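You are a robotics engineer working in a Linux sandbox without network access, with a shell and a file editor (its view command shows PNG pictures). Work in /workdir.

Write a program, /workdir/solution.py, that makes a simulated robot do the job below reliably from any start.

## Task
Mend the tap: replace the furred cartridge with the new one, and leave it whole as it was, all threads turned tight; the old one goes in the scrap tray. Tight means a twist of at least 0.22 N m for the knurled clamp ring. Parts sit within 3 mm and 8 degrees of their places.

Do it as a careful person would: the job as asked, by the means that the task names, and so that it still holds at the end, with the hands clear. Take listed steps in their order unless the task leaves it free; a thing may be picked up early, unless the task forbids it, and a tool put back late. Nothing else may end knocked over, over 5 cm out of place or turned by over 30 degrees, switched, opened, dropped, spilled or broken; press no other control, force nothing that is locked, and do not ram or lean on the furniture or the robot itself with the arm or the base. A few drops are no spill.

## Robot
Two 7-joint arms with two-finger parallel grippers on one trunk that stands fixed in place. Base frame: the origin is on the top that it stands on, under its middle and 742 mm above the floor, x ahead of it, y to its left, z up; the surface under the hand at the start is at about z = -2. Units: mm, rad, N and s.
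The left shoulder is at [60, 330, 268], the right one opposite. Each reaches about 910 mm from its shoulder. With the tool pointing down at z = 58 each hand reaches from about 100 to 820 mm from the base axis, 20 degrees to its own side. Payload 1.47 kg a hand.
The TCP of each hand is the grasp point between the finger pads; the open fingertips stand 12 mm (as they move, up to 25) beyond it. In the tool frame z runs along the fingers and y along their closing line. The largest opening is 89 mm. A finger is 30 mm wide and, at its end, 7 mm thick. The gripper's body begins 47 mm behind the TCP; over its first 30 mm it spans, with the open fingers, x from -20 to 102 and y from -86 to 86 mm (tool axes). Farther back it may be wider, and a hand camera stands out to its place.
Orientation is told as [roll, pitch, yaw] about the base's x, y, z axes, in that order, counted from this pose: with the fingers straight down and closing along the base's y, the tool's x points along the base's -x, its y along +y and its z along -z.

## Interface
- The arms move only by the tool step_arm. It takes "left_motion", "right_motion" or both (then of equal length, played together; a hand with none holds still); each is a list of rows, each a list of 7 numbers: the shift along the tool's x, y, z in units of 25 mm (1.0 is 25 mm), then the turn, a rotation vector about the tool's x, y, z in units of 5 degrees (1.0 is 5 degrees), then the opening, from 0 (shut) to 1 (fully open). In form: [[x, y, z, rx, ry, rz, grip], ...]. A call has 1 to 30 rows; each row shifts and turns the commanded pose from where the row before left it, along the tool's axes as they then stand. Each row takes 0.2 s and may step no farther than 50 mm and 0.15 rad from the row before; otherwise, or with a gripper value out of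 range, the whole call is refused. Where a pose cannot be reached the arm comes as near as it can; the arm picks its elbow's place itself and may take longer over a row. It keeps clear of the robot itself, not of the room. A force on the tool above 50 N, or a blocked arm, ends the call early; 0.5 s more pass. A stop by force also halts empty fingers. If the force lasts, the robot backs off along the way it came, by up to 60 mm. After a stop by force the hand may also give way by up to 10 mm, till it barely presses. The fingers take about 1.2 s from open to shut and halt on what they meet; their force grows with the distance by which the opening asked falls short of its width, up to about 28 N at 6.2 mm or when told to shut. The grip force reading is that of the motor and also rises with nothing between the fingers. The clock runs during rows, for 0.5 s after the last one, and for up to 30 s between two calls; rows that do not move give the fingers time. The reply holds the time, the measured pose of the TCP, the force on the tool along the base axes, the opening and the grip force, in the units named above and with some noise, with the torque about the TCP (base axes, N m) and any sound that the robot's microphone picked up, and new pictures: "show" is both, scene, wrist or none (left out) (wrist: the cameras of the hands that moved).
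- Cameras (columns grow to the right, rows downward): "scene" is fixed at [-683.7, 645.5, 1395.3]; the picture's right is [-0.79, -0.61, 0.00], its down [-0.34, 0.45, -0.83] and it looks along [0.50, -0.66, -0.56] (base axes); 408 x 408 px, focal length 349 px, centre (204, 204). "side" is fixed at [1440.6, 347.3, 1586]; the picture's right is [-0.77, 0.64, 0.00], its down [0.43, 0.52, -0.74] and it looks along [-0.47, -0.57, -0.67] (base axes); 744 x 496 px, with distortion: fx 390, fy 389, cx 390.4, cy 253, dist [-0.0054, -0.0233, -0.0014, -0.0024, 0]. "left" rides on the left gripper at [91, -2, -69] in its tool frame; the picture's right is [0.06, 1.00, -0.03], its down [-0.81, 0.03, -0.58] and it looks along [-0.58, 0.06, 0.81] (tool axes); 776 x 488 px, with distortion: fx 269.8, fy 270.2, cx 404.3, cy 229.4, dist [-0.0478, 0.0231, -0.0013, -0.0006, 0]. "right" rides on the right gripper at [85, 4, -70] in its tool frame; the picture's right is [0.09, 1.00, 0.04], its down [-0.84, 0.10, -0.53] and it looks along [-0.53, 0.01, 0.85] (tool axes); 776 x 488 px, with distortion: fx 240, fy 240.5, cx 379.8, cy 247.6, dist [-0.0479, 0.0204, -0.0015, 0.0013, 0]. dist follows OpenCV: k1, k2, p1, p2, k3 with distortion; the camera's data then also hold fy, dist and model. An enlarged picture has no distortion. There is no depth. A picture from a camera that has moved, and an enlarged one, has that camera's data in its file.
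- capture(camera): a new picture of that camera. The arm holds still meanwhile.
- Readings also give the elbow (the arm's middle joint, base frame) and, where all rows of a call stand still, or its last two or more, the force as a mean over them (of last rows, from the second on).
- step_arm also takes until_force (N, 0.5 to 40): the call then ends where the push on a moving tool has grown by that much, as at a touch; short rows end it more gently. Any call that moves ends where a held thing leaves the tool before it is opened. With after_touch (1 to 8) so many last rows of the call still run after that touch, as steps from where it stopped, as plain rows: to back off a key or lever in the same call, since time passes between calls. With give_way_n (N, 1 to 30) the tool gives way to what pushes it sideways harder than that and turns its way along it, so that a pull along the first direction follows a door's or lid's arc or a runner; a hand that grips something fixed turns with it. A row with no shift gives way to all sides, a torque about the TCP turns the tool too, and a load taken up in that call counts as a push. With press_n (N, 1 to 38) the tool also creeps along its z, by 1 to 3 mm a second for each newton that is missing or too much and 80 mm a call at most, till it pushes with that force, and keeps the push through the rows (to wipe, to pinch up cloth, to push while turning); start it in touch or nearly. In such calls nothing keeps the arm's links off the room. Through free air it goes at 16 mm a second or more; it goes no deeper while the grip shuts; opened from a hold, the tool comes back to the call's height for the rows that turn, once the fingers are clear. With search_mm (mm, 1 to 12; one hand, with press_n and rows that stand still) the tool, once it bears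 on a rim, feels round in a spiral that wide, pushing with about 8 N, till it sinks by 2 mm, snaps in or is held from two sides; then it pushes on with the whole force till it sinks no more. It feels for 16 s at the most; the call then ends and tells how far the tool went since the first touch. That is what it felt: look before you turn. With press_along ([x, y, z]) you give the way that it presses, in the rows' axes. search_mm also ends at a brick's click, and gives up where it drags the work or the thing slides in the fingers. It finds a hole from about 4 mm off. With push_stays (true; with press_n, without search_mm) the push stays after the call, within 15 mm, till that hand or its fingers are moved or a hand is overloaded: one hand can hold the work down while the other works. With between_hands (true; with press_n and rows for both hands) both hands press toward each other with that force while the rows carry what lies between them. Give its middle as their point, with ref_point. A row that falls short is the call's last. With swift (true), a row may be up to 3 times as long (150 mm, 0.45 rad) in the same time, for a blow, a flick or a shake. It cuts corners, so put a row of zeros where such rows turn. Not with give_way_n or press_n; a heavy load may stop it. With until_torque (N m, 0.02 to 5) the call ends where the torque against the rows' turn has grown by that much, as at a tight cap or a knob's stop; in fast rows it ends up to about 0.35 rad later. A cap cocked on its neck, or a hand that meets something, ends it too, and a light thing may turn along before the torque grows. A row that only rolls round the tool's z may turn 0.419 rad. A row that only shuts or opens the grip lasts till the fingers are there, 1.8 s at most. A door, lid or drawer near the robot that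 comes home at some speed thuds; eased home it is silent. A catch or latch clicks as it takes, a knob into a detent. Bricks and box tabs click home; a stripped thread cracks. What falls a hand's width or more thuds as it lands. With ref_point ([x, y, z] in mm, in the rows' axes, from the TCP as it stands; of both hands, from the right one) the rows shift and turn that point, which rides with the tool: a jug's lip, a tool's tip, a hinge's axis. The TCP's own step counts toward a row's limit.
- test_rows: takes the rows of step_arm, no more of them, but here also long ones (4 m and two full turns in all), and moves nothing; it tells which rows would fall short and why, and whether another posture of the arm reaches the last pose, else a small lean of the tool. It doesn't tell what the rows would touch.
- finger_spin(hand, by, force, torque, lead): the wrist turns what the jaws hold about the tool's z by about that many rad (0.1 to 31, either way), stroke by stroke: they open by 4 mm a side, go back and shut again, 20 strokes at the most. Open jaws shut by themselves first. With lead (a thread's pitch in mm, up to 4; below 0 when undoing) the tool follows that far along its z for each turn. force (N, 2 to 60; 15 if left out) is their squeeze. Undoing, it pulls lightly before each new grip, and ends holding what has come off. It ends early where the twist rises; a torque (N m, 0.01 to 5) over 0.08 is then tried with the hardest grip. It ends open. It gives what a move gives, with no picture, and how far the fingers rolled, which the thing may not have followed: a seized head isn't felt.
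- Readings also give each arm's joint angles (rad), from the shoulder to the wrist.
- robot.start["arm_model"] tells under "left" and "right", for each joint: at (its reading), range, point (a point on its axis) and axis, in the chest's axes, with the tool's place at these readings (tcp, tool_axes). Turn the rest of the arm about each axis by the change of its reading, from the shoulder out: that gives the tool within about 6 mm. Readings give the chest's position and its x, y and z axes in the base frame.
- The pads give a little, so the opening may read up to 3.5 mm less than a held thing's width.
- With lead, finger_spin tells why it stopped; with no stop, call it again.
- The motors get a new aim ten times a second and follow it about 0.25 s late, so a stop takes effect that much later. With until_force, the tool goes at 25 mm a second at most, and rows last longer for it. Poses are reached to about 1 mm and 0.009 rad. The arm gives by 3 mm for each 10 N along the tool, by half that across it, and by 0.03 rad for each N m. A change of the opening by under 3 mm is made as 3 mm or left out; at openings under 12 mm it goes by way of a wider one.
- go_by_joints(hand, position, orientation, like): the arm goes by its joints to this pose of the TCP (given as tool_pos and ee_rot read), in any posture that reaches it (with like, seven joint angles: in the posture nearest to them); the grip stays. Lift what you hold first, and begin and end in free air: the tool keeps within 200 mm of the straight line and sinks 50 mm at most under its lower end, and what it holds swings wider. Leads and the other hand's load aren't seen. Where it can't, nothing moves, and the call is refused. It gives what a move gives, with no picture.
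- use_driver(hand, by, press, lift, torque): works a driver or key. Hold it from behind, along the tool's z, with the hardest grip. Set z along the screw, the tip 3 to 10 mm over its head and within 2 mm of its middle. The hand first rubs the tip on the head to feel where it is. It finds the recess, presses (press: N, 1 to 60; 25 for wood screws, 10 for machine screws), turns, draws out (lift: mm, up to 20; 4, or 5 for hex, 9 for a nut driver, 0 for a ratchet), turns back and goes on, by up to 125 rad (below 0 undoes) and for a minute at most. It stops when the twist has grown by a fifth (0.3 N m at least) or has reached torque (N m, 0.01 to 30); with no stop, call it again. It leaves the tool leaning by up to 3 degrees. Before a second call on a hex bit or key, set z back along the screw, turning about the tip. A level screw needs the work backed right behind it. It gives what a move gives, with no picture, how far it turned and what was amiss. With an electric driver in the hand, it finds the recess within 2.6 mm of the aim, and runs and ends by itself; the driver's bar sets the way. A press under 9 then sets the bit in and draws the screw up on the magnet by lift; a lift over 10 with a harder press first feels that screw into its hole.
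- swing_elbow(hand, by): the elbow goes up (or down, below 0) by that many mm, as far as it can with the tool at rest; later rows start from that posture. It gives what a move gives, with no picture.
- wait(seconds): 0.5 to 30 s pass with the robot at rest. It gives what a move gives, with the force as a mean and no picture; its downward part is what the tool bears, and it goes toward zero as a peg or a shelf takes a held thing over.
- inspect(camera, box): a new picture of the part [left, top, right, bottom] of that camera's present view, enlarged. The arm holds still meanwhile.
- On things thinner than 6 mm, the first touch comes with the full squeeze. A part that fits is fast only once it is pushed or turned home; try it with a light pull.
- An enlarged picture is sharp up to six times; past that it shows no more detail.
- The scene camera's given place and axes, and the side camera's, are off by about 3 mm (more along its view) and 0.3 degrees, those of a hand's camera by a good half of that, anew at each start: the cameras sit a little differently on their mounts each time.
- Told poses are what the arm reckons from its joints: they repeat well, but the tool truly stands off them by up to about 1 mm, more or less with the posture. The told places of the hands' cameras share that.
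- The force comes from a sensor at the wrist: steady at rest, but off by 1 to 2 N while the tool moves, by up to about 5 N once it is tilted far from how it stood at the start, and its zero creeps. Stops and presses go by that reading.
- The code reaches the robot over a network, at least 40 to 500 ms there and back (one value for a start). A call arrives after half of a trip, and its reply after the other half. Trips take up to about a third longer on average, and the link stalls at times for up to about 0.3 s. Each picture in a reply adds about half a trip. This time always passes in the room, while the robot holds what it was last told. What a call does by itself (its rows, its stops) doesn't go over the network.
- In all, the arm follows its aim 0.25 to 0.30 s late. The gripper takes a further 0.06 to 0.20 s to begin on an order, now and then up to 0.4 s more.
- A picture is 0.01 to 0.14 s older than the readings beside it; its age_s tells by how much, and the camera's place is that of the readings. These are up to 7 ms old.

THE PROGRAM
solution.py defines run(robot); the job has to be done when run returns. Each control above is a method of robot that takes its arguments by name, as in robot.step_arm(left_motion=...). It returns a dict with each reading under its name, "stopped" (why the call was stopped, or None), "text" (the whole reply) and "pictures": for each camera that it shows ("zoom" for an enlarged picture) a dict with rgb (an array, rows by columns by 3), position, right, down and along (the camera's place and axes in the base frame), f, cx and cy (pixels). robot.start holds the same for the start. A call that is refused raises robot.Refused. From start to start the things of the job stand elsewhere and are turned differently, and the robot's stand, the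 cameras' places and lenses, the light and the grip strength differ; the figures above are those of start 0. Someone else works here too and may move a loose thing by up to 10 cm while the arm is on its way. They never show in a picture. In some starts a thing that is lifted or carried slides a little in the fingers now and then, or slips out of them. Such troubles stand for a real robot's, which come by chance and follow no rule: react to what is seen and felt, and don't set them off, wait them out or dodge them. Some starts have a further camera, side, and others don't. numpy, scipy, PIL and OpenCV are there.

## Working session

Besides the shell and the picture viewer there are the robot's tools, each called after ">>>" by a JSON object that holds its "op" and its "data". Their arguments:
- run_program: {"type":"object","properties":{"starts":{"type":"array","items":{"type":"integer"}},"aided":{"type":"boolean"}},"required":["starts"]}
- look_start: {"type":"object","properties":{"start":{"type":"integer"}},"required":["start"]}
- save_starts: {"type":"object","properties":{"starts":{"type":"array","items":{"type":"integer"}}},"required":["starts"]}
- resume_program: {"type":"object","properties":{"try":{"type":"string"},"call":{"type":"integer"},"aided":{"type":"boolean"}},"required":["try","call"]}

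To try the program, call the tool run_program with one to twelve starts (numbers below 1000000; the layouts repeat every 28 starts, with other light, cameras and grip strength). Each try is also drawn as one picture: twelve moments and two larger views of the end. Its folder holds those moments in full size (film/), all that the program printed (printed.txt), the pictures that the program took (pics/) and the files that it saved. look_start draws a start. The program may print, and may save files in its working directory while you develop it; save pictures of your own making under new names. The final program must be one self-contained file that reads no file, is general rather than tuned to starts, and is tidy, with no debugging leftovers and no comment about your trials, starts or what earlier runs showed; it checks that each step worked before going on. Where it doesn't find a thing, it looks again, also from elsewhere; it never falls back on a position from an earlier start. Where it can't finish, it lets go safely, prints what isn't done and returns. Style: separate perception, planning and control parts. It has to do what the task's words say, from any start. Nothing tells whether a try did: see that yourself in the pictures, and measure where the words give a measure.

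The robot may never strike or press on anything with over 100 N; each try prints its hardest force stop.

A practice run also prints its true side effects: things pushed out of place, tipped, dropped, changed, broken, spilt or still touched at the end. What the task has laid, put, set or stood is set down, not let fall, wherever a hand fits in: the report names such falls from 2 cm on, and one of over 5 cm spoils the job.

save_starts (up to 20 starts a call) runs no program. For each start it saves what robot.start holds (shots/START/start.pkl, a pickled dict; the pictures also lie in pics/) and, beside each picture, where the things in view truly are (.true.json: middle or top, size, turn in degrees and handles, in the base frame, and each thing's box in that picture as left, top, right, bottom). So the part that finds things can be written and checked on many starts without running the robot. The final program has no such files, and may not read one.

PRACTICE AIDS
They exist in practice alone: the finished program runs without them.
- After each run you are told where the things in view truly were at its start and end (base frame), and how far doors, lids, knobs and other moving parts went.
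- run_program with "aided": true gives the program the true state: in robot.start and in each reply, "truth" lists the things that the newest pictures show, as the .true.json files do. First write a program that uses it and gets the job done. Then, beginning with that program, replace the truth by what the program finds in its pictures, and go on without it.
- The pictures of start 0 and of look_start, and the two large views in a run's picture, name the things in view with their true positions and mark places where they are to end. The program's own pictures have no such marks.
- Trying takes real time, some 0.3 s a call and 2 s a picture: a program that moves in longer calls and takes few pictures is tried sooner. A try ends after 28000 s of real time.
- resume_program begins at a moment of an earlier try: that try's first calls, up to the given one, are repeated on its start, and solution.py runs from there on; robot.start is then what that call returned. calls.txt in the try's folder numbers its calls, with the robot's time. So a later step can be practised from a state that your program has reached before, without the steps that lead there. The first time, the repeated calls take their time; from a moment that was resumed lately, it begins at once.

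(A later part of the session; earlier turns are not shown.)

```bash
cd /workdir && cat src/p4_job.py
```

```text
# ======================================================================================
# The job
# ======================================================================================

TIGHT = 0.4         # the twist that the ring is given
THREAD_RISE = 0.4   # mm for each rad
SURVEYS = (((330, 420, 0.2), (440, 250, 0.3), (330, 80, 0.2)),
           ((250, 600, 0.2), (480, 450, 0.4), (500, 100, 0.4)))


class Job:
    def __init__(self, robot):
        readings = dict(robot.start)
        self.robot = robot
        self.arms = {hand: Arm(robot, hand, readings) for hand in SHOULDER}
        self.arm = None         # the arm at work; the other one rests
        self.fitter = None      # the hand that works on the tap
        self.scene = None
        self.held = None        # the part in the hand
        self.hold = None        # its pose in the tool's axes

    def steps(self):
        return [("find the tap, the tray and the new cartridge", self.survey),
                ("measure the tap", self.measure_tap),
                *((f"take the {part.name} off", partial(self.take_off, part)) for part in (LEVER, DOME, RING)),
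                ("put the furred cartridge in the scrap tray", self.scrap),
                *((f"fit the {part.name}", partial(self.put_on, part)) for part in (NEW, RING, DOME, LEVER))]

    def attempt(self, step, tries=8):
        if self.scene:
            self.scene.refused.clear()
        for left in reversed(range(tries)):
            try:
                return step()
            except (Trouble, self.robot.Refused) as trouble:
                if not left or isinstance(trouble, Lost):
                    raise
                print(f"Trying again: {trouble}")
                with contextlib.suppress(Trouble, self.robot.Refused):
                    self.let_go()
                with contextlib.suppress(Trouble, self.robot.Refused):
                    if isinstance(trouble, Blocked) and self.arm:
                        self.arm.rest()

    def let_go(self):
        """Frees the hand after a step that went wrong: what it holds stays on the tap or is set down."""
        if self.arm is None or self.scene is None:
            return
        with contextlib.suppress(Trouble, self.robot.Refused):
            if self.held and self.arm.held_width and self.held not in self.scene.fitted:
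                self.park()
        if self.held and self.held not in self.scene.fitted:
            if apart(self.arm.p, self.scene.tap.p) < 40:
                self.scene.fitted.append(self.held)
            else:
                self.lose(self.held)
            with contextlib.suppress(Trouble):
                if self.arm.held_width:
                    self.arm.lower(self.scene.table, 4)
        self.release()

    def lose(self, part):
        """Notes that a part lies somewhere under the hand, any way up."""
        self.scene.loose[part] = Pose.upright(at_height(self.arm.p, self.scene.table))
        self.scene.astray.add(part)

    # ---- getting about

    def use(self, hand):
        if self.arm not in (None, self.arms[hand]):
            self.arm.rest()
        self.arm = self.arms[hand]
        return self.arm

    @contextlib.contextmanager
    def trying(self, tool, arm=None):
        """Notes a pose if things go wrong on the way to it or there, so that another one is chosen next."""
        try:
            yield
        except Trouble as trouble:
            if not isinstance(trouble, Dropped):
                self.scene.refused.append(((arm or self.arm).hand, tool))
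            raise

    def travel(self, goal, then=None, width=None):
        """Goes over all things to the goal, provided that the arm gets there and on to the next pose."""
        arm = self.arm
        if arm.wound(goal.p) and apart(arm.p, goal.p) > 130:
            arm.gather()
        load = self.hold.apply(self.scene.shape(self.held).points[::10]) if self.held else np.empty((0, 3))
        way = Planner(self.scene).route(arm.hand, arm.pose, goal, load)
        with self.trying(then or goal):
            if not arm.reaches(way + [then or goal]):
                raise Unreachable("the arm does not reach a pose")
            arm.go(*way, mm=30.0 if self.held else 45.0, width=width)
            if arm.p[2] > goal.p[2] + 3 and arm.lower(goal.p[2], 5.0, mm=5.0):
                raise Trouble("the hand met something on its way down")

    def over_tap(self, height, yaw):
        return Pose(self.scene.tap.apply(height * self.scene.scale * UP), tool_axes(yaw))

    def sweep(self):
        return Planner(self.scene).sweep(self.fitter)[1:]

    # ---- looking

    def survey(self):
        """Looks over the table with both hands' cameras."""
        def stations(hand, places):
            return [Pose(np.array([x, math.copysign(y, SHOULDER[hand][1]), 520]), tool_axes(math.pi, pitch))
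                    for x, y, pitch in places]

        for arm in sorted(self.arms.values(), key=lambda arm: -abs(arm.p[1])):
            arm.go(stations(arm.hand, SURVEYS[0])[0], width=Arm.FULL_OPENING)
            arm.swing_elbow(150)
        views, parts = [], [OLD, RING, DOME, LEVER]
        for places in SURVEYS:
            for hand in SHOULDER:
                arm = self.use(hand)
                for station in stations(hand, places):
                    arm.go(station)
                    views.append(arm.look(station.apply((-70, 0, 430)), 325))
            top = table_top(views, 0.0)
            tap, tray, new = find_tap(views, top, parts), find_tray(views, top, 0), find_new_cartridge(views, top, 0)
            if tap and tray and new is not None:
                table = tap.pose.p[2]
                loose = {NEW: Pose.upright(at_height(new, table + STAND_SEAT * tap.scale))}
                self.scene = Scene(table_top(views, table), tap.pose, tap.scale, tray.lifted(table), new, parts, loose)
                return
        raise Trouble("not all things were seen")

    def measure_tap(self):
        """Measures the tap and the camera's mount together, from views all round the tap and a touch on it."""
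        scene = self.scene
        self.fitter = Planner(scene, NEW).fitter()
        arm, top = self.use(self.fitter), LEVER.seat + LEVER.top
        self.travel(self.over_tap(top + 150, np.mean(self.sweep())), width=Arm.FULL_OPENING)
        self.see_tap(depth=4.0)
        low, high = self.sweep()
        views, poses = [], []
        for yaw, height in zip(np.linspace(low, high, 3).repeat(2), (150, 60, 60, 150, 150, 60)):
            arm.go(self.over_tap(top + height, yaw))
            arm.wait(0.5)
            views.append(self.see_tap(depth=4.0))
            poses.append(scene.tap)
        if max(apart(a.p, b.p) for a, b in zip(poses, poses[1:])) > 12:
            raise Trouble("the tap moved while it was measured")
        touched = self.press_top(LEVER, 3.0)
        correction, tap = calibrate(tap_shape(scene.fitted, scene.scale), views, poses, top * scene.scale, touched)
        arm.correction = arm.correction @ correction
        scene.tap, scene.scale = tap.pose, tap.scale

    def look(self, point, radius):
        cover = [(self.scene.shape(self.held), self.arm.pose @ self.hold)] if self.held else []
        return self.arm.look(point, radius, cover)

    def see_tap(self, depth=0.15, unsure=None):
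        """Brings the tap's pose up to date from where the hand is; gives the view."""
        scene = self.scene
        shape = tap_shape(scene.fitted, scene.scale, unsure)
        for radius, reach, turns in ((65, 10, 0 if self.held else 1), (250, 130, 10), (65, 15, 2)):
            view = self.look(scene.tap.apply(NECK_TOP * scene.scale * UP), radius)
            guesses = [Pose.upright(scene.tap.p, scene.tap.yaw + 0.04 * i) for i in range(-turns, turns + 1)]
            found = search(shape, guesses, view, reach, (4, 4, depth, 0.002, 0.002, 0.05 * (turns > 0)))
            if found.score > 0.4:
                scene.tap = found.pose if depth > 1 else Pose(at_height(found.pose.p, scene.table), found.pose.R)
                if reach < 20:
                    return view
        raise Trouble("the tap is not where it stood")

    def see_on_tap(self, part):
        """The pose of a part that should be the top one on the tap, or None."""
        scene, view = self.scene, self.see_tap(unsure=part)
        view.cover.append((tap_shape(scene.fitted[:-1], scene.scale), scene.tap))
        doubt = (0.5, 0.5, 2, 0, 0, 0.03 * part.keyed)
        found = best_of(fit(scene.shape(part), scene.seat(part).lifted(lift), [view], doubt)
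                        for lift in np.arange(0, part.entry, 4))
        return found.pose if found.score > 0.4 else None

    def see_held(self):
        """Brings the pose of the part in the hand up to date."""
        shape = self.scene.shape(self.held)
        view = self.arm.look((self.arm.pose @ self.hold).apply(self.held.top / 2 * UP), 50)
        pose, axes, keyed = view.tool @ self.hold, view.tool.R, self.held.keyed
        found = fit(shape, pose, [view], (1, 0.2, 0.2, 0.002, 0.004, 0.03 * keyed), axes, spread=1.0)
        guesses = [view.tool @ Pose(z * UP, turn((0, pitch, 0))) @ self.hold
                   for z in (-4, 0, 4, 8) for pitch in np.arange(-4, 5) * 0.12]
        slid = search(shape, guesses, view, 12, (3, 1, 3, 0.01, 0.1, 0.1 * keyed), axes)
        found = slid if slid.score > found.score + 0.04 else found
        if found.score < 0.4:
            raise Trouble(f"the {self.held.name} is not seen in the hand")
        self.hold = view.tool.inverse() @ found.pose

    def look_down(self, p, radius, beside=None):
        """A view of p from high up."""
        if not 130 < apart(p, SHOULDER[self.arm.hand]) < 630 or apart(p, SHOULDER[OTHER[self.arm.hand]]) < KEEP_OFF:
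            self.use(min(SHOULDER, key=lambda hand: apart(p, SHOULDER[hand])))
        for _ in range(3):
            with contextlib.suppress(Unreachable):
                self.travel(Planner(self.scene).lookout(self.arm.hand, p, beside), width=Arm.FULL_OPENING)
                return self.look(p, radius)
            self.arm.rest()
        raise Unreachable("the hand can't look at a place")

    def see_loose(self, part):
        """Looks for a part where it was last, turned any way about the upright."""
        shape, pose = self.scene.shape(part), self.scene.loose[part]
        view = self.look_down(pose.apply(shape.points.mean(axis=0)), 90)
        turns = np.arange(72) * math.pi / 36 if part.keyed else [0]
        guesses = [Pose(pose.p, turn(yaw * UP) @ pose.R) for yaw in turns]
        found = search(shape, guesses, view, 20, (4, 4, 2, 0.02, 0.02, 0.1 * part.keyed), count=12)
        return found.pose if found.score > part.seen else None

    def see_fallen(self, part, *spots):
        """Looks from two places for a part that rests any way up near one of the spots, one over the other."""
        look = partial(self.look_down, np.mean(spots, axis=0) + 15 * UP, 115 if part is LEVER else 75)
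        views = [look(), look(self.arm.pose)]
        for view in views:
            view.cover += self.scene.bodies(part)
        found = best_of(search_any_way_up(part, self.scene.scale, spot, views, 36, 8) for spot in spots)
        sunk = self.scene.table - found.pose.apply(self.scene.shape(part).points)[:, 2].min()
        return found.pose if found.score > part.seen and sunk < 15 else None

    def hints(self, part, centre):
        """Spots round a centre where a wide view shows something like the part, the likeliest first."""
        scene, planner = self.scene, Planner(self.scene, part)
        view = self.look_down(at_height(centre, scene.table), 220)
        view.cover += scene.bodies(part)
        hints = []
        for spot in planner.resting_spots(centre):
            found = search_any_way_up(part, scene.scale, spot, [view], 45, 2)
            hints.append((found.score, at_height(found.pose.apply(part.top / 3 * UP), spot[2])))
        view.cover += scene.holders()
        for found in patches([view], scene.top, scene.table + 12, oddness, (36, 36), 12):
            hints.append((0.3 + 2.8 * found.score, at_height(found.pose.p, scene.table)))
        hints.sort(key=lambda hint: -hint[0])
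        return [spot for score, spot in hints if score > 0.47 and planner.border[cells(spot)] > 30][:8]

    def hunt(self, part):
        """Searches for a part, outward from where it was last: on the table, on the plate and on the tap."""
        scene, checked = self.scene, []
        levels = (0, STAND_SEAT * scene.scale) if part is NEW else (0,)
        for centre in Planner(scene, part).search_points(scene.loose[part].p):
            piles = []
            with contextlib.suppress(Unreachable):
                piles = [[spot + z * UP for z in levels] for spot in self.hints(part, centre)]
            piles.insert(1, [scene.seat(part).p + z * UP for z in range(-22, 40, 8)])
            for spots in piles:
                if all(np.linalg.norm(spots[0] - other) > 20 for other in checked):
                    checked.append(spots[0])
                    with contextlib.suppress(Unreachable):
                        if pose := self.see_fallen(part, *spots):
                            return pose
        raise Lost(f"the {part.name} was not found")

    def find(self, part):
        scene = self.scene
        pose = None if part in scene.astray else self.see_loose(part)
        scene.loose[part] = pose or self.hunt(part)
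        scene.astray.discard(part)
        return scene.loose[part]

    def see_tray(self, view):
        """Brings the tray's pose up to date; gives how far it has moved."""
        before, tray = self.scene.tray, find_tray([view], self.scene.top, self.scene.table)
        if not tray:
            raise Trouble("the tray is not where it stood")
        self.scene.tray = tray
        return apart(before.p, tray.p)

    # ---- taking and setting down

    def close_on(self, part, pose, grasp):
        """From just before a part, goes on round it and grips it."""
        arm, tool = self.arm, pose @ grasp.tool
        way = unit(tool.p - (tool.backed if tool.p[2] > 300 else tool.raised)(1).p)
        with self.trying(tool):
            arm.settle(Pose(tool.p - (tool.p - arm.p) @ way * way, tool.R))
            if arm.advance((tool.p - arm.p) @ way * way, 7) > 4:
                raise Trouble(f"the fingers met something over the {part.name}")
            taken = arm.pose.inverse() @ pose
            if not arm.grip(grasp.width):
                raise Trouble(f"the jaws did not get the {part.name}")
        self.held, self.hold = part, Pose(taken.p - (0, taken.apply(grasp.tool.p)[1], 0), grasp.tool.R.T)
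        arm.bear(0)

    def pick(self, part, grasp):
        """Takes up a loose part."""
        scene, arm = self.scene, self.use(grasp.hand)
        pose, shape = scene.loose[part], scene.shape(part)
        self.travel((pose @ grasp.tool).raised(55), pose @ grasp.tool, grasp.width + grasp.room)
        for shift in (10, 2):
            arm.wait(0.5)
            view = self.look(pose.apply(part.top / 2 * UP), 55)
            view.cover += scene.bodies(part)
            found = search(shape, [pose], view, 10, (4, 4, 3, 0.005, 0.005, 0.03 * part.keyed), pose.R)
            if found.score < 0.4 or apart(found.pose.p, pose.p) > shift:
                raise Trouble(f"the {part.name} has moved")
            pose = found.pose if found.pose.tilt > 0.06 else Pose.upright(found.pose.p, found.pose.yaw)
        self.close_on(part, pose, grasp)
        del scene.loose[part]
        arm.nudge(20 * UP, mm=6.0)

    def hand_over(self):
        """Passes a part that is held from below to the other hand, which takes it from its top."""
        part, giver = self.held, self.arm
        give, grasp = Planner(self.scene).meeting(part, self.hold, giver.hand)
        self.travel(give)
        self.see_held()
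        pose, hold = giver.pose @ self.hold, self.hold
        self.arm, self.held, idle = self.arms[grasp.hand], None, giver
        try:
            self.travel((pose @ grasp.tool).backed(170), pose @ grasp.tool, grasp.width + JAW_ROOM)
            self.arm.go((pose @ grasp.tool).backed(50), mm=20.0)
            self.close_on(part, pose, grasp)
        except Trouble:
            self.arm, self.held, self.hold, idle = giver, part, hold, self.arm
            raise
        finally:
            idle.release()
            idle.rest()

    def stand_up(self, part, next_hand):
        """Takes a loose part however it lies and stands it on a free place of the table."""
        grasp = Planner(self.scene, part).any_grasp(part, self.scene.loose[part])
        if grasp.strain > FORBIDDEN:
            raise Lost(f"no hand gets at the {part.name}")
        self.pick(part, grasp)
        if from_below(part, grasp.tool):
            self.hand_over()
        self.park(next_hand)

    def fetch(self, part, hands, places, pitches):
        """Takes a loose part so that one of the hands can bring it to one of the places; stands it up if need be."""
        for bearable in (1.2, 1.2, 1.8, 2.5, 2.5):
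            pose = self.find(part)
            planner = Planner(self.scene, part)
            grasp = planner.grasps(part, pose, hands, places, pitches)[0]
            if grasp.strain < bearable and pose.tilt < 0.5:
                return self.pick(part, grasp)
            self.stand_up(part, min(hands, key=lambda hand: planner.grasps(part, places[0], [hand])[0].strain))
        raise Trouble(f"the {part.name} could not be stood up")

    def release(self):
        self.held = None
        self.arm.release()

    def set_down(self, place):
        part, arm = self.held, self.arm
        self.see_held()
        tool = place @ self.hold.inverse()
        arm.go(tool.lifted(20), mm=15.0)
        if not arm.lower(tool.p[2] - 20, 3.5, mm=2.5):
            raise Trouble(f"the {part.name} found nothing to stand on")
        if arm.p[2] > tool.p[2] + 10:
            raise Trouble(f"something is in the way under the {part.name}")
        self.scene.loose[part] = Pose.upright(at_height(place.p, self.scene.floor(place.p)), place.yaw)
        if place.tilt > 0.1:
            self.scene.astray.add(part)
        self.release()

    def park(self, next_hand=None):
        """Stands the held part on a free place of the table."""
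        arm = self.arm
        place = Planner(self.scene).parking_place(self.held, self.hold, arm.hand, arm.p, next_hand or self.fitter)
        self.travel((place @ self.hold.inverse()).lifted(35), place @ self.hold.inverse())
        self.set_down(place)

    # ---- taking the tap apart

    def draw_off(self, part):
        """Takes the top part off the tap and keeps it in the hand; False if it is not on the tap."""
        scene, arm = self.scene, self.use(self.fitter)
        grasp = Planner(scene).grasps(part, scene.seat(part), [self.fitter], pitches=[0])[0]
        if part is RING:
            grasp.tool = scene.grasp(part, self.sweep()[0] - scene.tap.yaw)
        tool = scene.seat(part) @ grasp.tool
        self.travel(tool.lifted(70), tool, grasp.width + JAW_ROOM)
        pose = self.see_on_tap(part)
        if apart(tool.p, scene.tap.p) > 8:
            raise Trouble("the tap has moved")
        if not pose:
            scene.fitted.remove(part)
            self.lose(part)
            return False
        self.close_on(part, pose, grasp)
        if part is RING:
            self.unscrew()
        else:
            self.pull()
        scene.fitted.remove(part)
        arm.nudge(max(scene.summit + 13 - (arm.pose @ self.hold).p[2], 0) * UP, mm=6.0)
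        return True

    def pull(self):
        """Pulls the held part free. The tap is light: if it starts to come along, the other hand holds it down."""
        way, step = (24, 3.0) if self.held in (OLD, NEW) else (3, 1.5)
        if not self.arm.ease_off(way, step, slack=2):
            with self.tap_held_down():
                if not self.arm.ease_off(way, step, slack=way + 5):
                    raise Trouble(f"the {self.held.name} did not come off")

    @contextlib.contextmanager
    def tap_held_down(self):
        """Has the resting hand press on the tap's plate meanwhile."""
        helper = self.arms[OTHER[self.arm.hand]]
        ways = Planner(self.scene).ways_to_plate(helper.hand, helper.pose, self.arm.pose)
        way = next(filter(helper.reaches, ways), None)
        if way is None:
            raise Trouble("the other hand can't hold the tap down")
        try:
            with self.trying(way[-1], helper):
                helper.go(*way, mm=25.0, width=0.0)
                helper.settle(way[-1], within=2)
                if not helper.lower(way[-1].p[2] - 25, 3.0):
                    raise Trouble("the tap's plate was not felt")
                helper.push(30, way[-1].p[2] - 25)
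            yield
        finally:
            come = np.argmin([np.linalg.norm(pose.p - helper.p) for pose in way])
            with contextlib.suppress(Blocked):
                helper.go(*way[come::-1], mm=25.0)
            if apart(helper.p, way[0].p) > 20:
                helper.rest()

    def new_grip_on_ring(self, axis, yaw):
        arm, width = self.arm, RING.width * self.scene.scale
        arm.set_jaws(width + 11)
        tool = Pose(axis, tool_axes(yaw))
        arm.go(tool)
        arm.settle(tool)
        if not arm.grip(width):
            raise Trouble("the jaws lost the ring")
        arm.bear(0)

    def unscrew(self):
        """Turns the ring anticlockwise, stroke by stroke, till a light pull lifts it."""
        arm, (low, high) = self.arm, self.sweep()
        for _ in range(math.ceil(36 / (high - low))):
            start = arm.p
            arm.nudge(THREAD_RISE * (high - low) * UP, (high - low) * UP, give_way_n=3)
            arm.aim, end = arm.pose, arm.p
            if all(arm.bear(2.0) > -2.5 for _ in range(3)):
                self.hold = self.scene.grasp(RING).inverse()
                return
            arm.nudge(end - arm.aim.p)
            self.new_grip_on_ring(at_height((start + end) / 2, end[2]), low)
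        raise Trouble("the ring did not come off")

    def take_off(self, part):
        """Brings a part from the tap to the table, also if it has come to lean on the tap."""
        if part in self.scene.fitted and self.draw_off(part):
            self.park()
        for _ in range(3):
            if self.find(part).p[2] < self.scene.seat(NEW).p[2] - 20:
                return
            self.stand_up(part, self.fitter)
        raise Trouble(f"the {part.name} still lies on the tap")

    def scrap(self):
        """Draws the furred cartridge and stands it in the tray, by way of the table if the other hand has to."""
        scene = self.scene

        def tray_place():
            return Planner(scene).tray_place(self.hold, self.arm.hand)

        if OLD in scene.fitted and self.draw_off(OLD) and tray_place()[0] > 1:
            self.park(Planner(scene).grasps(OLD, scene.tray, SHOULDER)[0].hand)
        if not self.held:
            if self.in_tray():
                return
            self.fetch(OLD, SHOULDER, Planner(scene).tray_places(), PITCHES)
        for _ in range(4):
            place = tray_place()[1]
            self.travel((place @ self.hold.inverse()).lifted(110), place @ self.hold.inverse())
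            if self.see_tray(self.look(scene.tray.p, 200)) < 10:
                break
        self.set_down(place)
        if not self.in_tray():
            raise Trouble("the furred cartridge is not in the tray")

    def in_tray(self):
        middle = self.find(OLD).apply(OLD.top / 3 * UP)
        if apart(middle, self.scene.tray.p) < 180:
            self.see_tray(self.look_down(self.scene.tray.p, 250))
        return within(self.scene.tray, np.subtract(TRAY_SIZE, 30), middle)

    # ---- putting it together

    def put_on(self, part):
        scene = self.scene
        if part in scene.fitted:
            self.take_off(part)
        seat = scene.seat(part)
        places = [seat @ Pose.upright(0 * UP, yaw) for yaw in (range(6) if part is RING else [0])]
        self.fetch(part, [self.fitter], places, [0.0])
        seated = self.enter(part)
        scene.fitted.append(part)
        if part is RING:
            self.screw_on()
        else:
            self.push_on(seated)
        self.release()
        self.see_tap(unsure=part)
        gap = self.press_top(part, 4.0 if part is RING else 39.0) - scene.seat(part).p[2] - part.top * scene.scale
        if abs(gap) > (2.0 if "snap" in self.arm.heard or part in (NEW, RING) else 0.7):
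            raise Trouble(f"the {part.name} stands {gap:.1f} mm off its seat")
        pose = self.see_on_tap(part)
        if not pose or part.keyed and abs(wrap(pose.yaw - scene.tap.yaw)) > math.radians(6):
            raise Trouble(f"the {part.name} does not sit straight")

    def enter(self, part):
        """Brings the held part over the tap and lowers it till it bears; gives the TCP's height when seated."""
        scene, arm, wound_back = self.scene, self.arm, self.sweep()[1]

        def target():
            seat = scene.seat(part)
            if part is RING:
                seat = seat @ Pose.upright(0 * UP, wound_back - lean_and_yaw((seat @ self.hold.inverse()).R)[1])
            return seat @ self.hold.inverse()

        clear = scene.summit + 6 - scene.seat(part).p[2]
        planner = Planner(scene)
        beside = [target().lifted(clear + 30) @ Pose.upright((0, side, 0)) for side in (-55, 55)]
        self.travel(min(beside, key=lambda tool: planner.strain(arm.hand, tool.lifted(60), part.width)), target())
        arm.wait(0.5)
        self.see_held()
        self.see_tap()
        slide = scene.grasp(part).inverse().p - self.hold.p
        if np.linalg.norm(lean_and_yaw(target().R)[0]) > 0.2 or abs(slide[2]) > 6:
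            raise Trouble(f"the {part.name} has slid in the fingers")
        arm.go(target().lifted(clear + 20), target().lifted(clear), mm=15.0)
        arm.settle(target().lifted(clear), within=0.35)
        seated = target().p[2]
        entered = seated + part.entry * scene.scale
        arm.lower(seated, 3.5)
        if arm.p[2] > entered:
            arm.push(8, entered)
        if arm.p[2] > entered:
            arm.feel_for_hole()
        if arm.p[2] > entered:
            raise Trouble(f"the {part.name} did not go on")
        return seated

    def push_on(self, seated):
        """Pushes the held part down; the cartridge is turned to and fro if its lug misses the notch."""
        arm = self.arm
        arm.push(27 if self.held is NEW else 12, seated - 1.5)
        for angle in (0.06, -0.12, 0.18, -0.24) if self.held is NEW else ():
            if arm.p[2] > seated + 2.5:
                arm.nudge(spin=angle * UP)
                arm.push(27, seated - 1.5)
        arm.relax()

    def screw_on(self):
        """Turns the ring clockwise under a light push, stroke by stroke, till it is tight."""
        arm, (low, high) = self.arm, self.sweep()
        axis = self.scene.seat(RING).p
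        for _ in range(math.ceil(42 / (high - low))):
            start = arm.p
            stopped = arm.nudge(spin=(low - high) * UP, pivot=axis, until_torque=0.15, press_n=4, give_way_n=3)
            arm.aim, end = arm.pose, arm.p
            if stopped and arm.tighten(TIGHT):
                return
            self.new_grip_on_ring(at_height((start + end) / 2, end[2]), high)
            axis = None
        raise Trouble("the ring did not get tight")

    def press_top(self, part, force):
        """Presses on a part on the tap with the fingertips; gives the height of its top."""
        arm, width = self.arm, part.astride * self.scene.scale
        tool = self.over_tap(part.seat + part.top, arm.yaw).lifted(fingertip(width))
        arm.go(Pose(at_height(tool.p, max(arm.p[2], tool.p[2] + 35)), tool.R))
        arm.set_jaws(width)
        arm.go(tool.lifted(15), mm=10.0)
        arm.settle(tool.lifted(15))
        arm.lower(tool.p[2] - 10, 3.0, mm=2.0)
        arm.push(force, tool.p[2] - 10)
        top, felt = arm.p[2] - fingertip(arm.width), arm.force[2] > 2 or "snap" in arm.heard
        arm.go(tool.lifted(8), tool.lifted(55), mm=20.0)
        if not felt:
            raise Trouble(f"the {part.name} was not felt")
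        return top


def run(robot):
    job = Job(robot)
    steps = job.steps()
    try:
        while steps:
            job.attempt(steps[0][1])
            del steps[0]
    except (Trouble, robot.Refused) as trouble:
        print(f"Stopped: {trouble}. Not done: " + "; ".join(name for name, _ in steps) + ".")
        with contextlib.suppress(Trouble, robot.Refused):
            job.let_go()
    else:
        print("The tap is mended.")
    with contextlib.suppress(Trouble, robot.Refused):
        if job.arm:
            job.arm.rest()
```

```bash
cd /workdir && cat src/p3_control.py
```

```text
# ======================================================================================
# Control
# ======================================================================================

class Trouble(Exception):
    """A step did not work."""


class Blocked(Trouble):
    """The arm did not get where it was sent."""


class Unreachable(Blocked):
    """The arm would not get to a pose, so it was not sent."""


class Dropped(Trouble):
    """What the hand held has left it."""


class Lost(Trouble):
    """A part is nowhere to be seen, or can't be got at."""


def camera_pose(picture):
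    axes = np.transpose([picture[name] for name in ("right", "down", "along")])
    return Pose(np.array(picture["position"], float), Rotation.from_matrix(axes).as_matrix())


class Arm:
    """One arm. It keeps track of the commanded pose (aim) and of what the jaws hold."""

    FULL_OPENING = 89.0
    SIDE_GIVE = 0.12
    AXIAL_GIVE = 0.4
    UPRIGHT_REACH = 450.0
    EASY_POSTURE = [0, -0.05, 0, 1.55, 0, 1.65, 0]

    def __init__(self, robot, hand, readings):
        self.robot, self.hand, self.readings = robot, hand, readings
        self.aim = self.pose
        self.opening = 1.0
        self.held_width = None
        self.zero, self.zero_twist = np.zeros(3), 0.0
        self.heard = ""
        self.lens = robot.start["pictures"][hand]
        self.mount = self.pose.inverse() @ camera_pose(self.lens)
        self.correction = Pose.upright(0 * UP)

    def look(self, point, radius, cover=()):
        """A view from the hand's camera that shows at least that radius round a point."""
        x, y, depth = (self.pose @ self.mount).inverse().apply(point)
        whole = np.array(self.lens["rgb"].shape[1::-1], float)
        size = whole * np.clip(2 * radius * self.lens["f"] / depth / whole[1], 1 / 6, 1)
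        middle = np.array([x, y]) * self.lens["f"] / depth + (self.lens["cx"], self.lens["cy"])
        corner = np.clip(middle - size / 2, 0, whole - size)
        box = [int(v) for v in (*corner, *(corner + size))]
        picture = self.robot.inspect(camera=self.hand, box=box)["pictures"]["zoom"]
        tool = camera_pose(picture) @ self.mount.inverse()
        return View(picture, camera_pose(picture) @ self.correction, tool, [(finger_shape(self.width), tool), *cover])

    def reading(self, name):
        return np.array(self.readings[f"{self.hand}_{name}"], float)

    @property
    def pose(self):
        roll, pitch, yaw = self.reading("ee_rot")
        return Pose(self.reading("tool_pos"), tool_axes(yaw, pitch, roll))

    @property
    def p(self):
        return self.reading("tool_pos")

    @property
    def yaw(self):
        return lean_and_yaw(self.pose.R)[1]

    @property
    def width(self):
        return float(self.reading("width"))

    @property
    def force(self):
        return self.reading("ft_force") - self.zero

    @property
    def twist(self):
        """The torque on the tool about the upright axis."""
        return self.reading("torque")[2] - self.zero_twist

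    def wound(self, goal):
        """Whether shoulder and upper arm have turned far against each other, or too far for a move to the goal."""
        shoulder, _, upper_arm = self.reading("joint angles")[:3] * (1 if self.hand == "right" else -1)
        lead = shoulder + math.pi - outward(self.hand, self.p)
        return max(abs(lead), abs(upper_arm)) > 1.2 or abs(lead + outward(self.hand, goal) - math.pi) > 1.8

    def tare(self):
        self.zero, self.zero_twist = self.reading("ft_force"), self.reading("torque")[2]

    def row(self, start, end):
        step = start.inverse() @ end
        spin = np.degrees(Rotation.from_matrix(step.R).as_rotvec())
        return [float(v) for v in (*(step.p / 25), *(spin / 5), self.opening)]

    def rest_rows(self, count):
        return [[0.0] * 6 + [self.opening]] * count

    def rows_through(self, goals, mm=40.0, rad=0.13):
        """Rows from the aim straight through the goals, turning the way the wrist has room for."""
        rows, last = [], self.aim
        lean, yaw = lean_and_yaw(last.R)
        wrist = self.reading("joint angles")[6] * (1 if self.hand == "left" else -1)
        middle = outward(self.hand, last.p) + wrist
        state = np.array([*last.p, *lean, middle + wrap(yaw - middle)])
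        for goal in goals:
            lean, yaw = lean_and_yaw(goal.R)
            middle = outward(self.hand, goal.p)
            end = np.array([*goal.p, *lean, middle + wrap(yaw - middle)])
            way = end - state
            count = max(1, math.ceil(max(np.linalg.norm(way[:3]) / mm, np.linalg.norm(way[3:]) / rad)))
            for s in np.linspace(state, end, count + 1)[1:]:
                pose = Pose(s[:3], turn(s[3:6]) @ tool_axes(s[6]))
                rows.append(self.row(last, pose))
                last = pose
            state = end
        return rows

    def take_in(self, reply):
        self.readings.update(reply)
        self.heard += "".join(line for line in reply["text"].splitlines() if line.startswith("heard"))
        if reply["stopped"]:
            self.aim = self.pose
        if self.held_width is not None and (self.width < self.held_width - 3
                                            or "left the tool" in (reply["stopped"] or "")):
            self.held_width = None
            raise Dropped("the part left the fingers")

    def send(self, rows, **options):
        """Plays the rows and returns why they stopped, or None."""
        for i in range(0, len(rows), 30):
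            reply = self.robot.step_arm(**{f"{self.hand}_motion": rows[i:i + 30]}, **options)
            self.take_in(reply)
            if reply["stopped"]:
                return reply["stopped"]
            if "out of reach" in reply["text"]:
                self.aim = self.pose
                raise Blocked("the arm fell short")
        return None

    def reaches(self, goals):
        self.aim = self.pose
        rows = self.rows_through(goals[:-2:3] + goals[-2:], 400.0, 1.0)
        return "fall short" not in self.robot.test_rows(**{f"{self.hand}_motion": rows})["text"]

    def go(self, *goals, mm=40.0, width=None):
        """Moves through free air. Jaws that are to narrow do so on the way; they widen only at its end."""
        if width is not None:
            self.opening = min(self.opening, width / self.FULL_OPENING)
        self.aim = self.pose
        rows = self.rows_through(goals, mm)
        self.aim = goals[-1]
        stopped = self.send(rows)
        if stopped and "left the tool" in stopped:
            self.go(goals[-1], mm=mm)
        elif stopped:
            raise Blocked(stopped)
        if width is not None and abs(min(width, self.FULL_OPENING) - self.width) > 2:
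            self.set_jaws(width)

    def settle(self, goal, within=0.5):
        """Takes out the error that a move has left, and zeroes the force there."""
        self.aim = self.pose
        for gain in (1.0, 0.8, 0.6, 0.6):
            miss = Rotation.from_matrix(goal.R @ self.pose.R.T).as_rotvec()
            self.nudge(gain * (goal.p - self.p), gain * miss)
            if apart(goal.p, self.p) < within:
                break
        self.aim = self.pose
        self.tare()

    def nudge(self, shift=(0, 0, 0), spin=(0, 0, 0), mm=10.0, pivot=None, **options):
        """Shifts and turns the aim along the base axes, then rests for a steady force."""
        start, shift, spin = self.aim, np.array(shift, float), np.array(spin, float)
        count = max(1, math.ceil(max(np.linalg.norm(shift) / mm, np.linalg.norm(spin) / 0.14)))
        pivot = start.p if pivot is None else pivot
        way = [Pose(pivot + t * shift, turn(t * spin)) @ Pose(start.p - pivot, start.R)
               for t in np.linspace(0, 1, count + 1)]
        self.aim = way[-1]
        return self.send([self.row(a, b) for a, b in zip(way, way[1:])] + self.rest_rows(2), **options)

    def lower(self, z, force, mm=3.0):
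        """Sinks to a height or to a touch; True if it touched."""
        return self.nudge((z - self.p[2]) * UP, mm=mm, until_force=force) is not None

    def advance(self, way, force):
        """Goes that way or to a touch; gives how much of it is left."""
        goal = self.p + way
        self.nudge(way, mm=5.0, until_force=force)
        return (goal - self.p) @ unit(way)

    def bear(self, rise):
        """Shifts the aim up or down while in touch, giving way to the sideways force."""
        side = self.force[:2]
        give = np.clip(self.SIDE_GIVE * side, -1, 1) * (np.linalg.norm(side) > 0.8)
        self.nudge((*give, rise))
        return self.force[2]

    def relax(self):
        """Takes the load off the tool without moving it."""
        for _ in range(4):
            force = self.force
            if np.linalg.norm(force) < 2.5:
                break
            self.nudge(force * (self.SIDE_GIVE, self.SIDE_GIVE, self.AXIAL_GIVE * 0.8))

    def push(self, force, lowest):
        """Presses down step by step, up to a force, a height or a snap."""
        self.heard = ""
        for _ in range(40):
            if self.force[2] > force or self.p[2] < lowest or "snap" in self.heard:
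                break
            self.bear(-min(2.5, 0.25 * force) if self.force[2] < 28 else -1.2)

    def ease_off(self, way, step, slack):
        """Pulls up step by step; True once what it holds has come that way and hangs free.

        It goes back down if it has risen by the slack and still bears a load.
        """
        seated = self.p[2]
        for _ in range(30):
            load, rise = -self.bear(step), self.p[2] - seated
            if rise > way and load < 3:
                return True
            if load > 40 or rise > (slack if load > 13 else way + 15):
                break
        self.nudge((seated - self.aim.p[2]) * UP, mm=2.0)
        self.relax()
        return False

    def tighten(self, twist):
        """Turns clockwise in small steps; True once three in a row have met that twist on average, or any five."""
        felt = []
        for _ in range(20):
            self.nudge(spin=-0.022 * UP)
            felt.append(self.twist)
            if sum(felt[-3:]) > 3 * twist or np.greater(felt, twist).sum() >= 5:
                return True
        return False

    def feel_for_hole(self):
        self.send(self.rest_rows(3), press_n=9, search_mm=3)
        self.aim = self.pose

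    def set_jaws(self, width):
        self.held_width = None
        self.opening = min(1.0, width / self.FULL_OPENING)
        self.send(self.rest_rows(3))

    def grip(self, width):
        """Shuts the jaws; True if they hold something of that width."""
        self.set_jaws(0.0)
        if width - 4.5 < self.width < width + 2.5:
            self.held_width = self.width
        return self.held_width is not None

    def release(self):
        """Opens the jaws and draws the hand away."""
        self.set_jaws(self.width + JAW_ROOM)
        away = self.pose.backed if self.pose.R[2, 2] > -0.3 and self.p[2] > 300 else self.pose.raised
        self.go(away(50 * (self.p[2] < 420)), mm=20.0)

    def withdraw(self, goal):
        """Rises, draws in if it is far out or at the other arm, and goes to the goal."""
        hand, R = self.hand, self.pose.R
        with contextlib.suppress(Blocked):
            self.go(Pose(at_height(self.p, max(self.p[2], min(ceiling(hand, self.p), 330))), R))
        off = at_height(self.p[:2] - SHOULDER[OTHER[hand]], 0)
        if np.linalg.norm(off) < KEEP_OFF:
            self.advance(unit(off) * (KEEP_OFF + 20) - off, 5)
        inward = max(apart(self.p, SHOULDER[hand]) - 560, 0) * heading(outward(hand, self.p))
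        self.go(Pose(at_height(self.p + inward, max(self.p[2], 330)), R), goal)

    def gather(self):
        """Goes before its shoulder, where the upper arm can stand upright, and unwinds its joints there."""
        place = at_height(SHOULDER[self.hand] + (self.UPRIGHT_REACH, 0), 430)
        for _ in range(8):
            with contextlib.suppress(Blocked):
                self.withdraw(Pose(place, tool_axes(math.pi)))
                break
        else:
            raise Blocked("the arm does not get free")
        self.swing_elbow(400)
        with contextlib.suppress(self.robot.Refused):
            self.take_in(self.robot.go_by_joints(hand=self.hand, position=place.tolist(), orientation=[0, 0, math.pi],
                                                 like=self.EASY_POSTURE))

    def rest(self):
        """Goes out of the other arm's way."""
        self.gather()
        place = at_height(SHOULDER[self.hand] * (5.5, 2.0), 430)
        self.go(Pose(place, tool_axes(outward(self.hand, place))))

    def wait(self, seconds):
        self.take_in(self.robot.wait(seconds=seconds))

    def swing_elbow(self, rise):
        with contextlib.suppress(self.robot.Refused):
            self.take_in(self.robot.swing_elbow(hand=self.hand, by=rise))
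```

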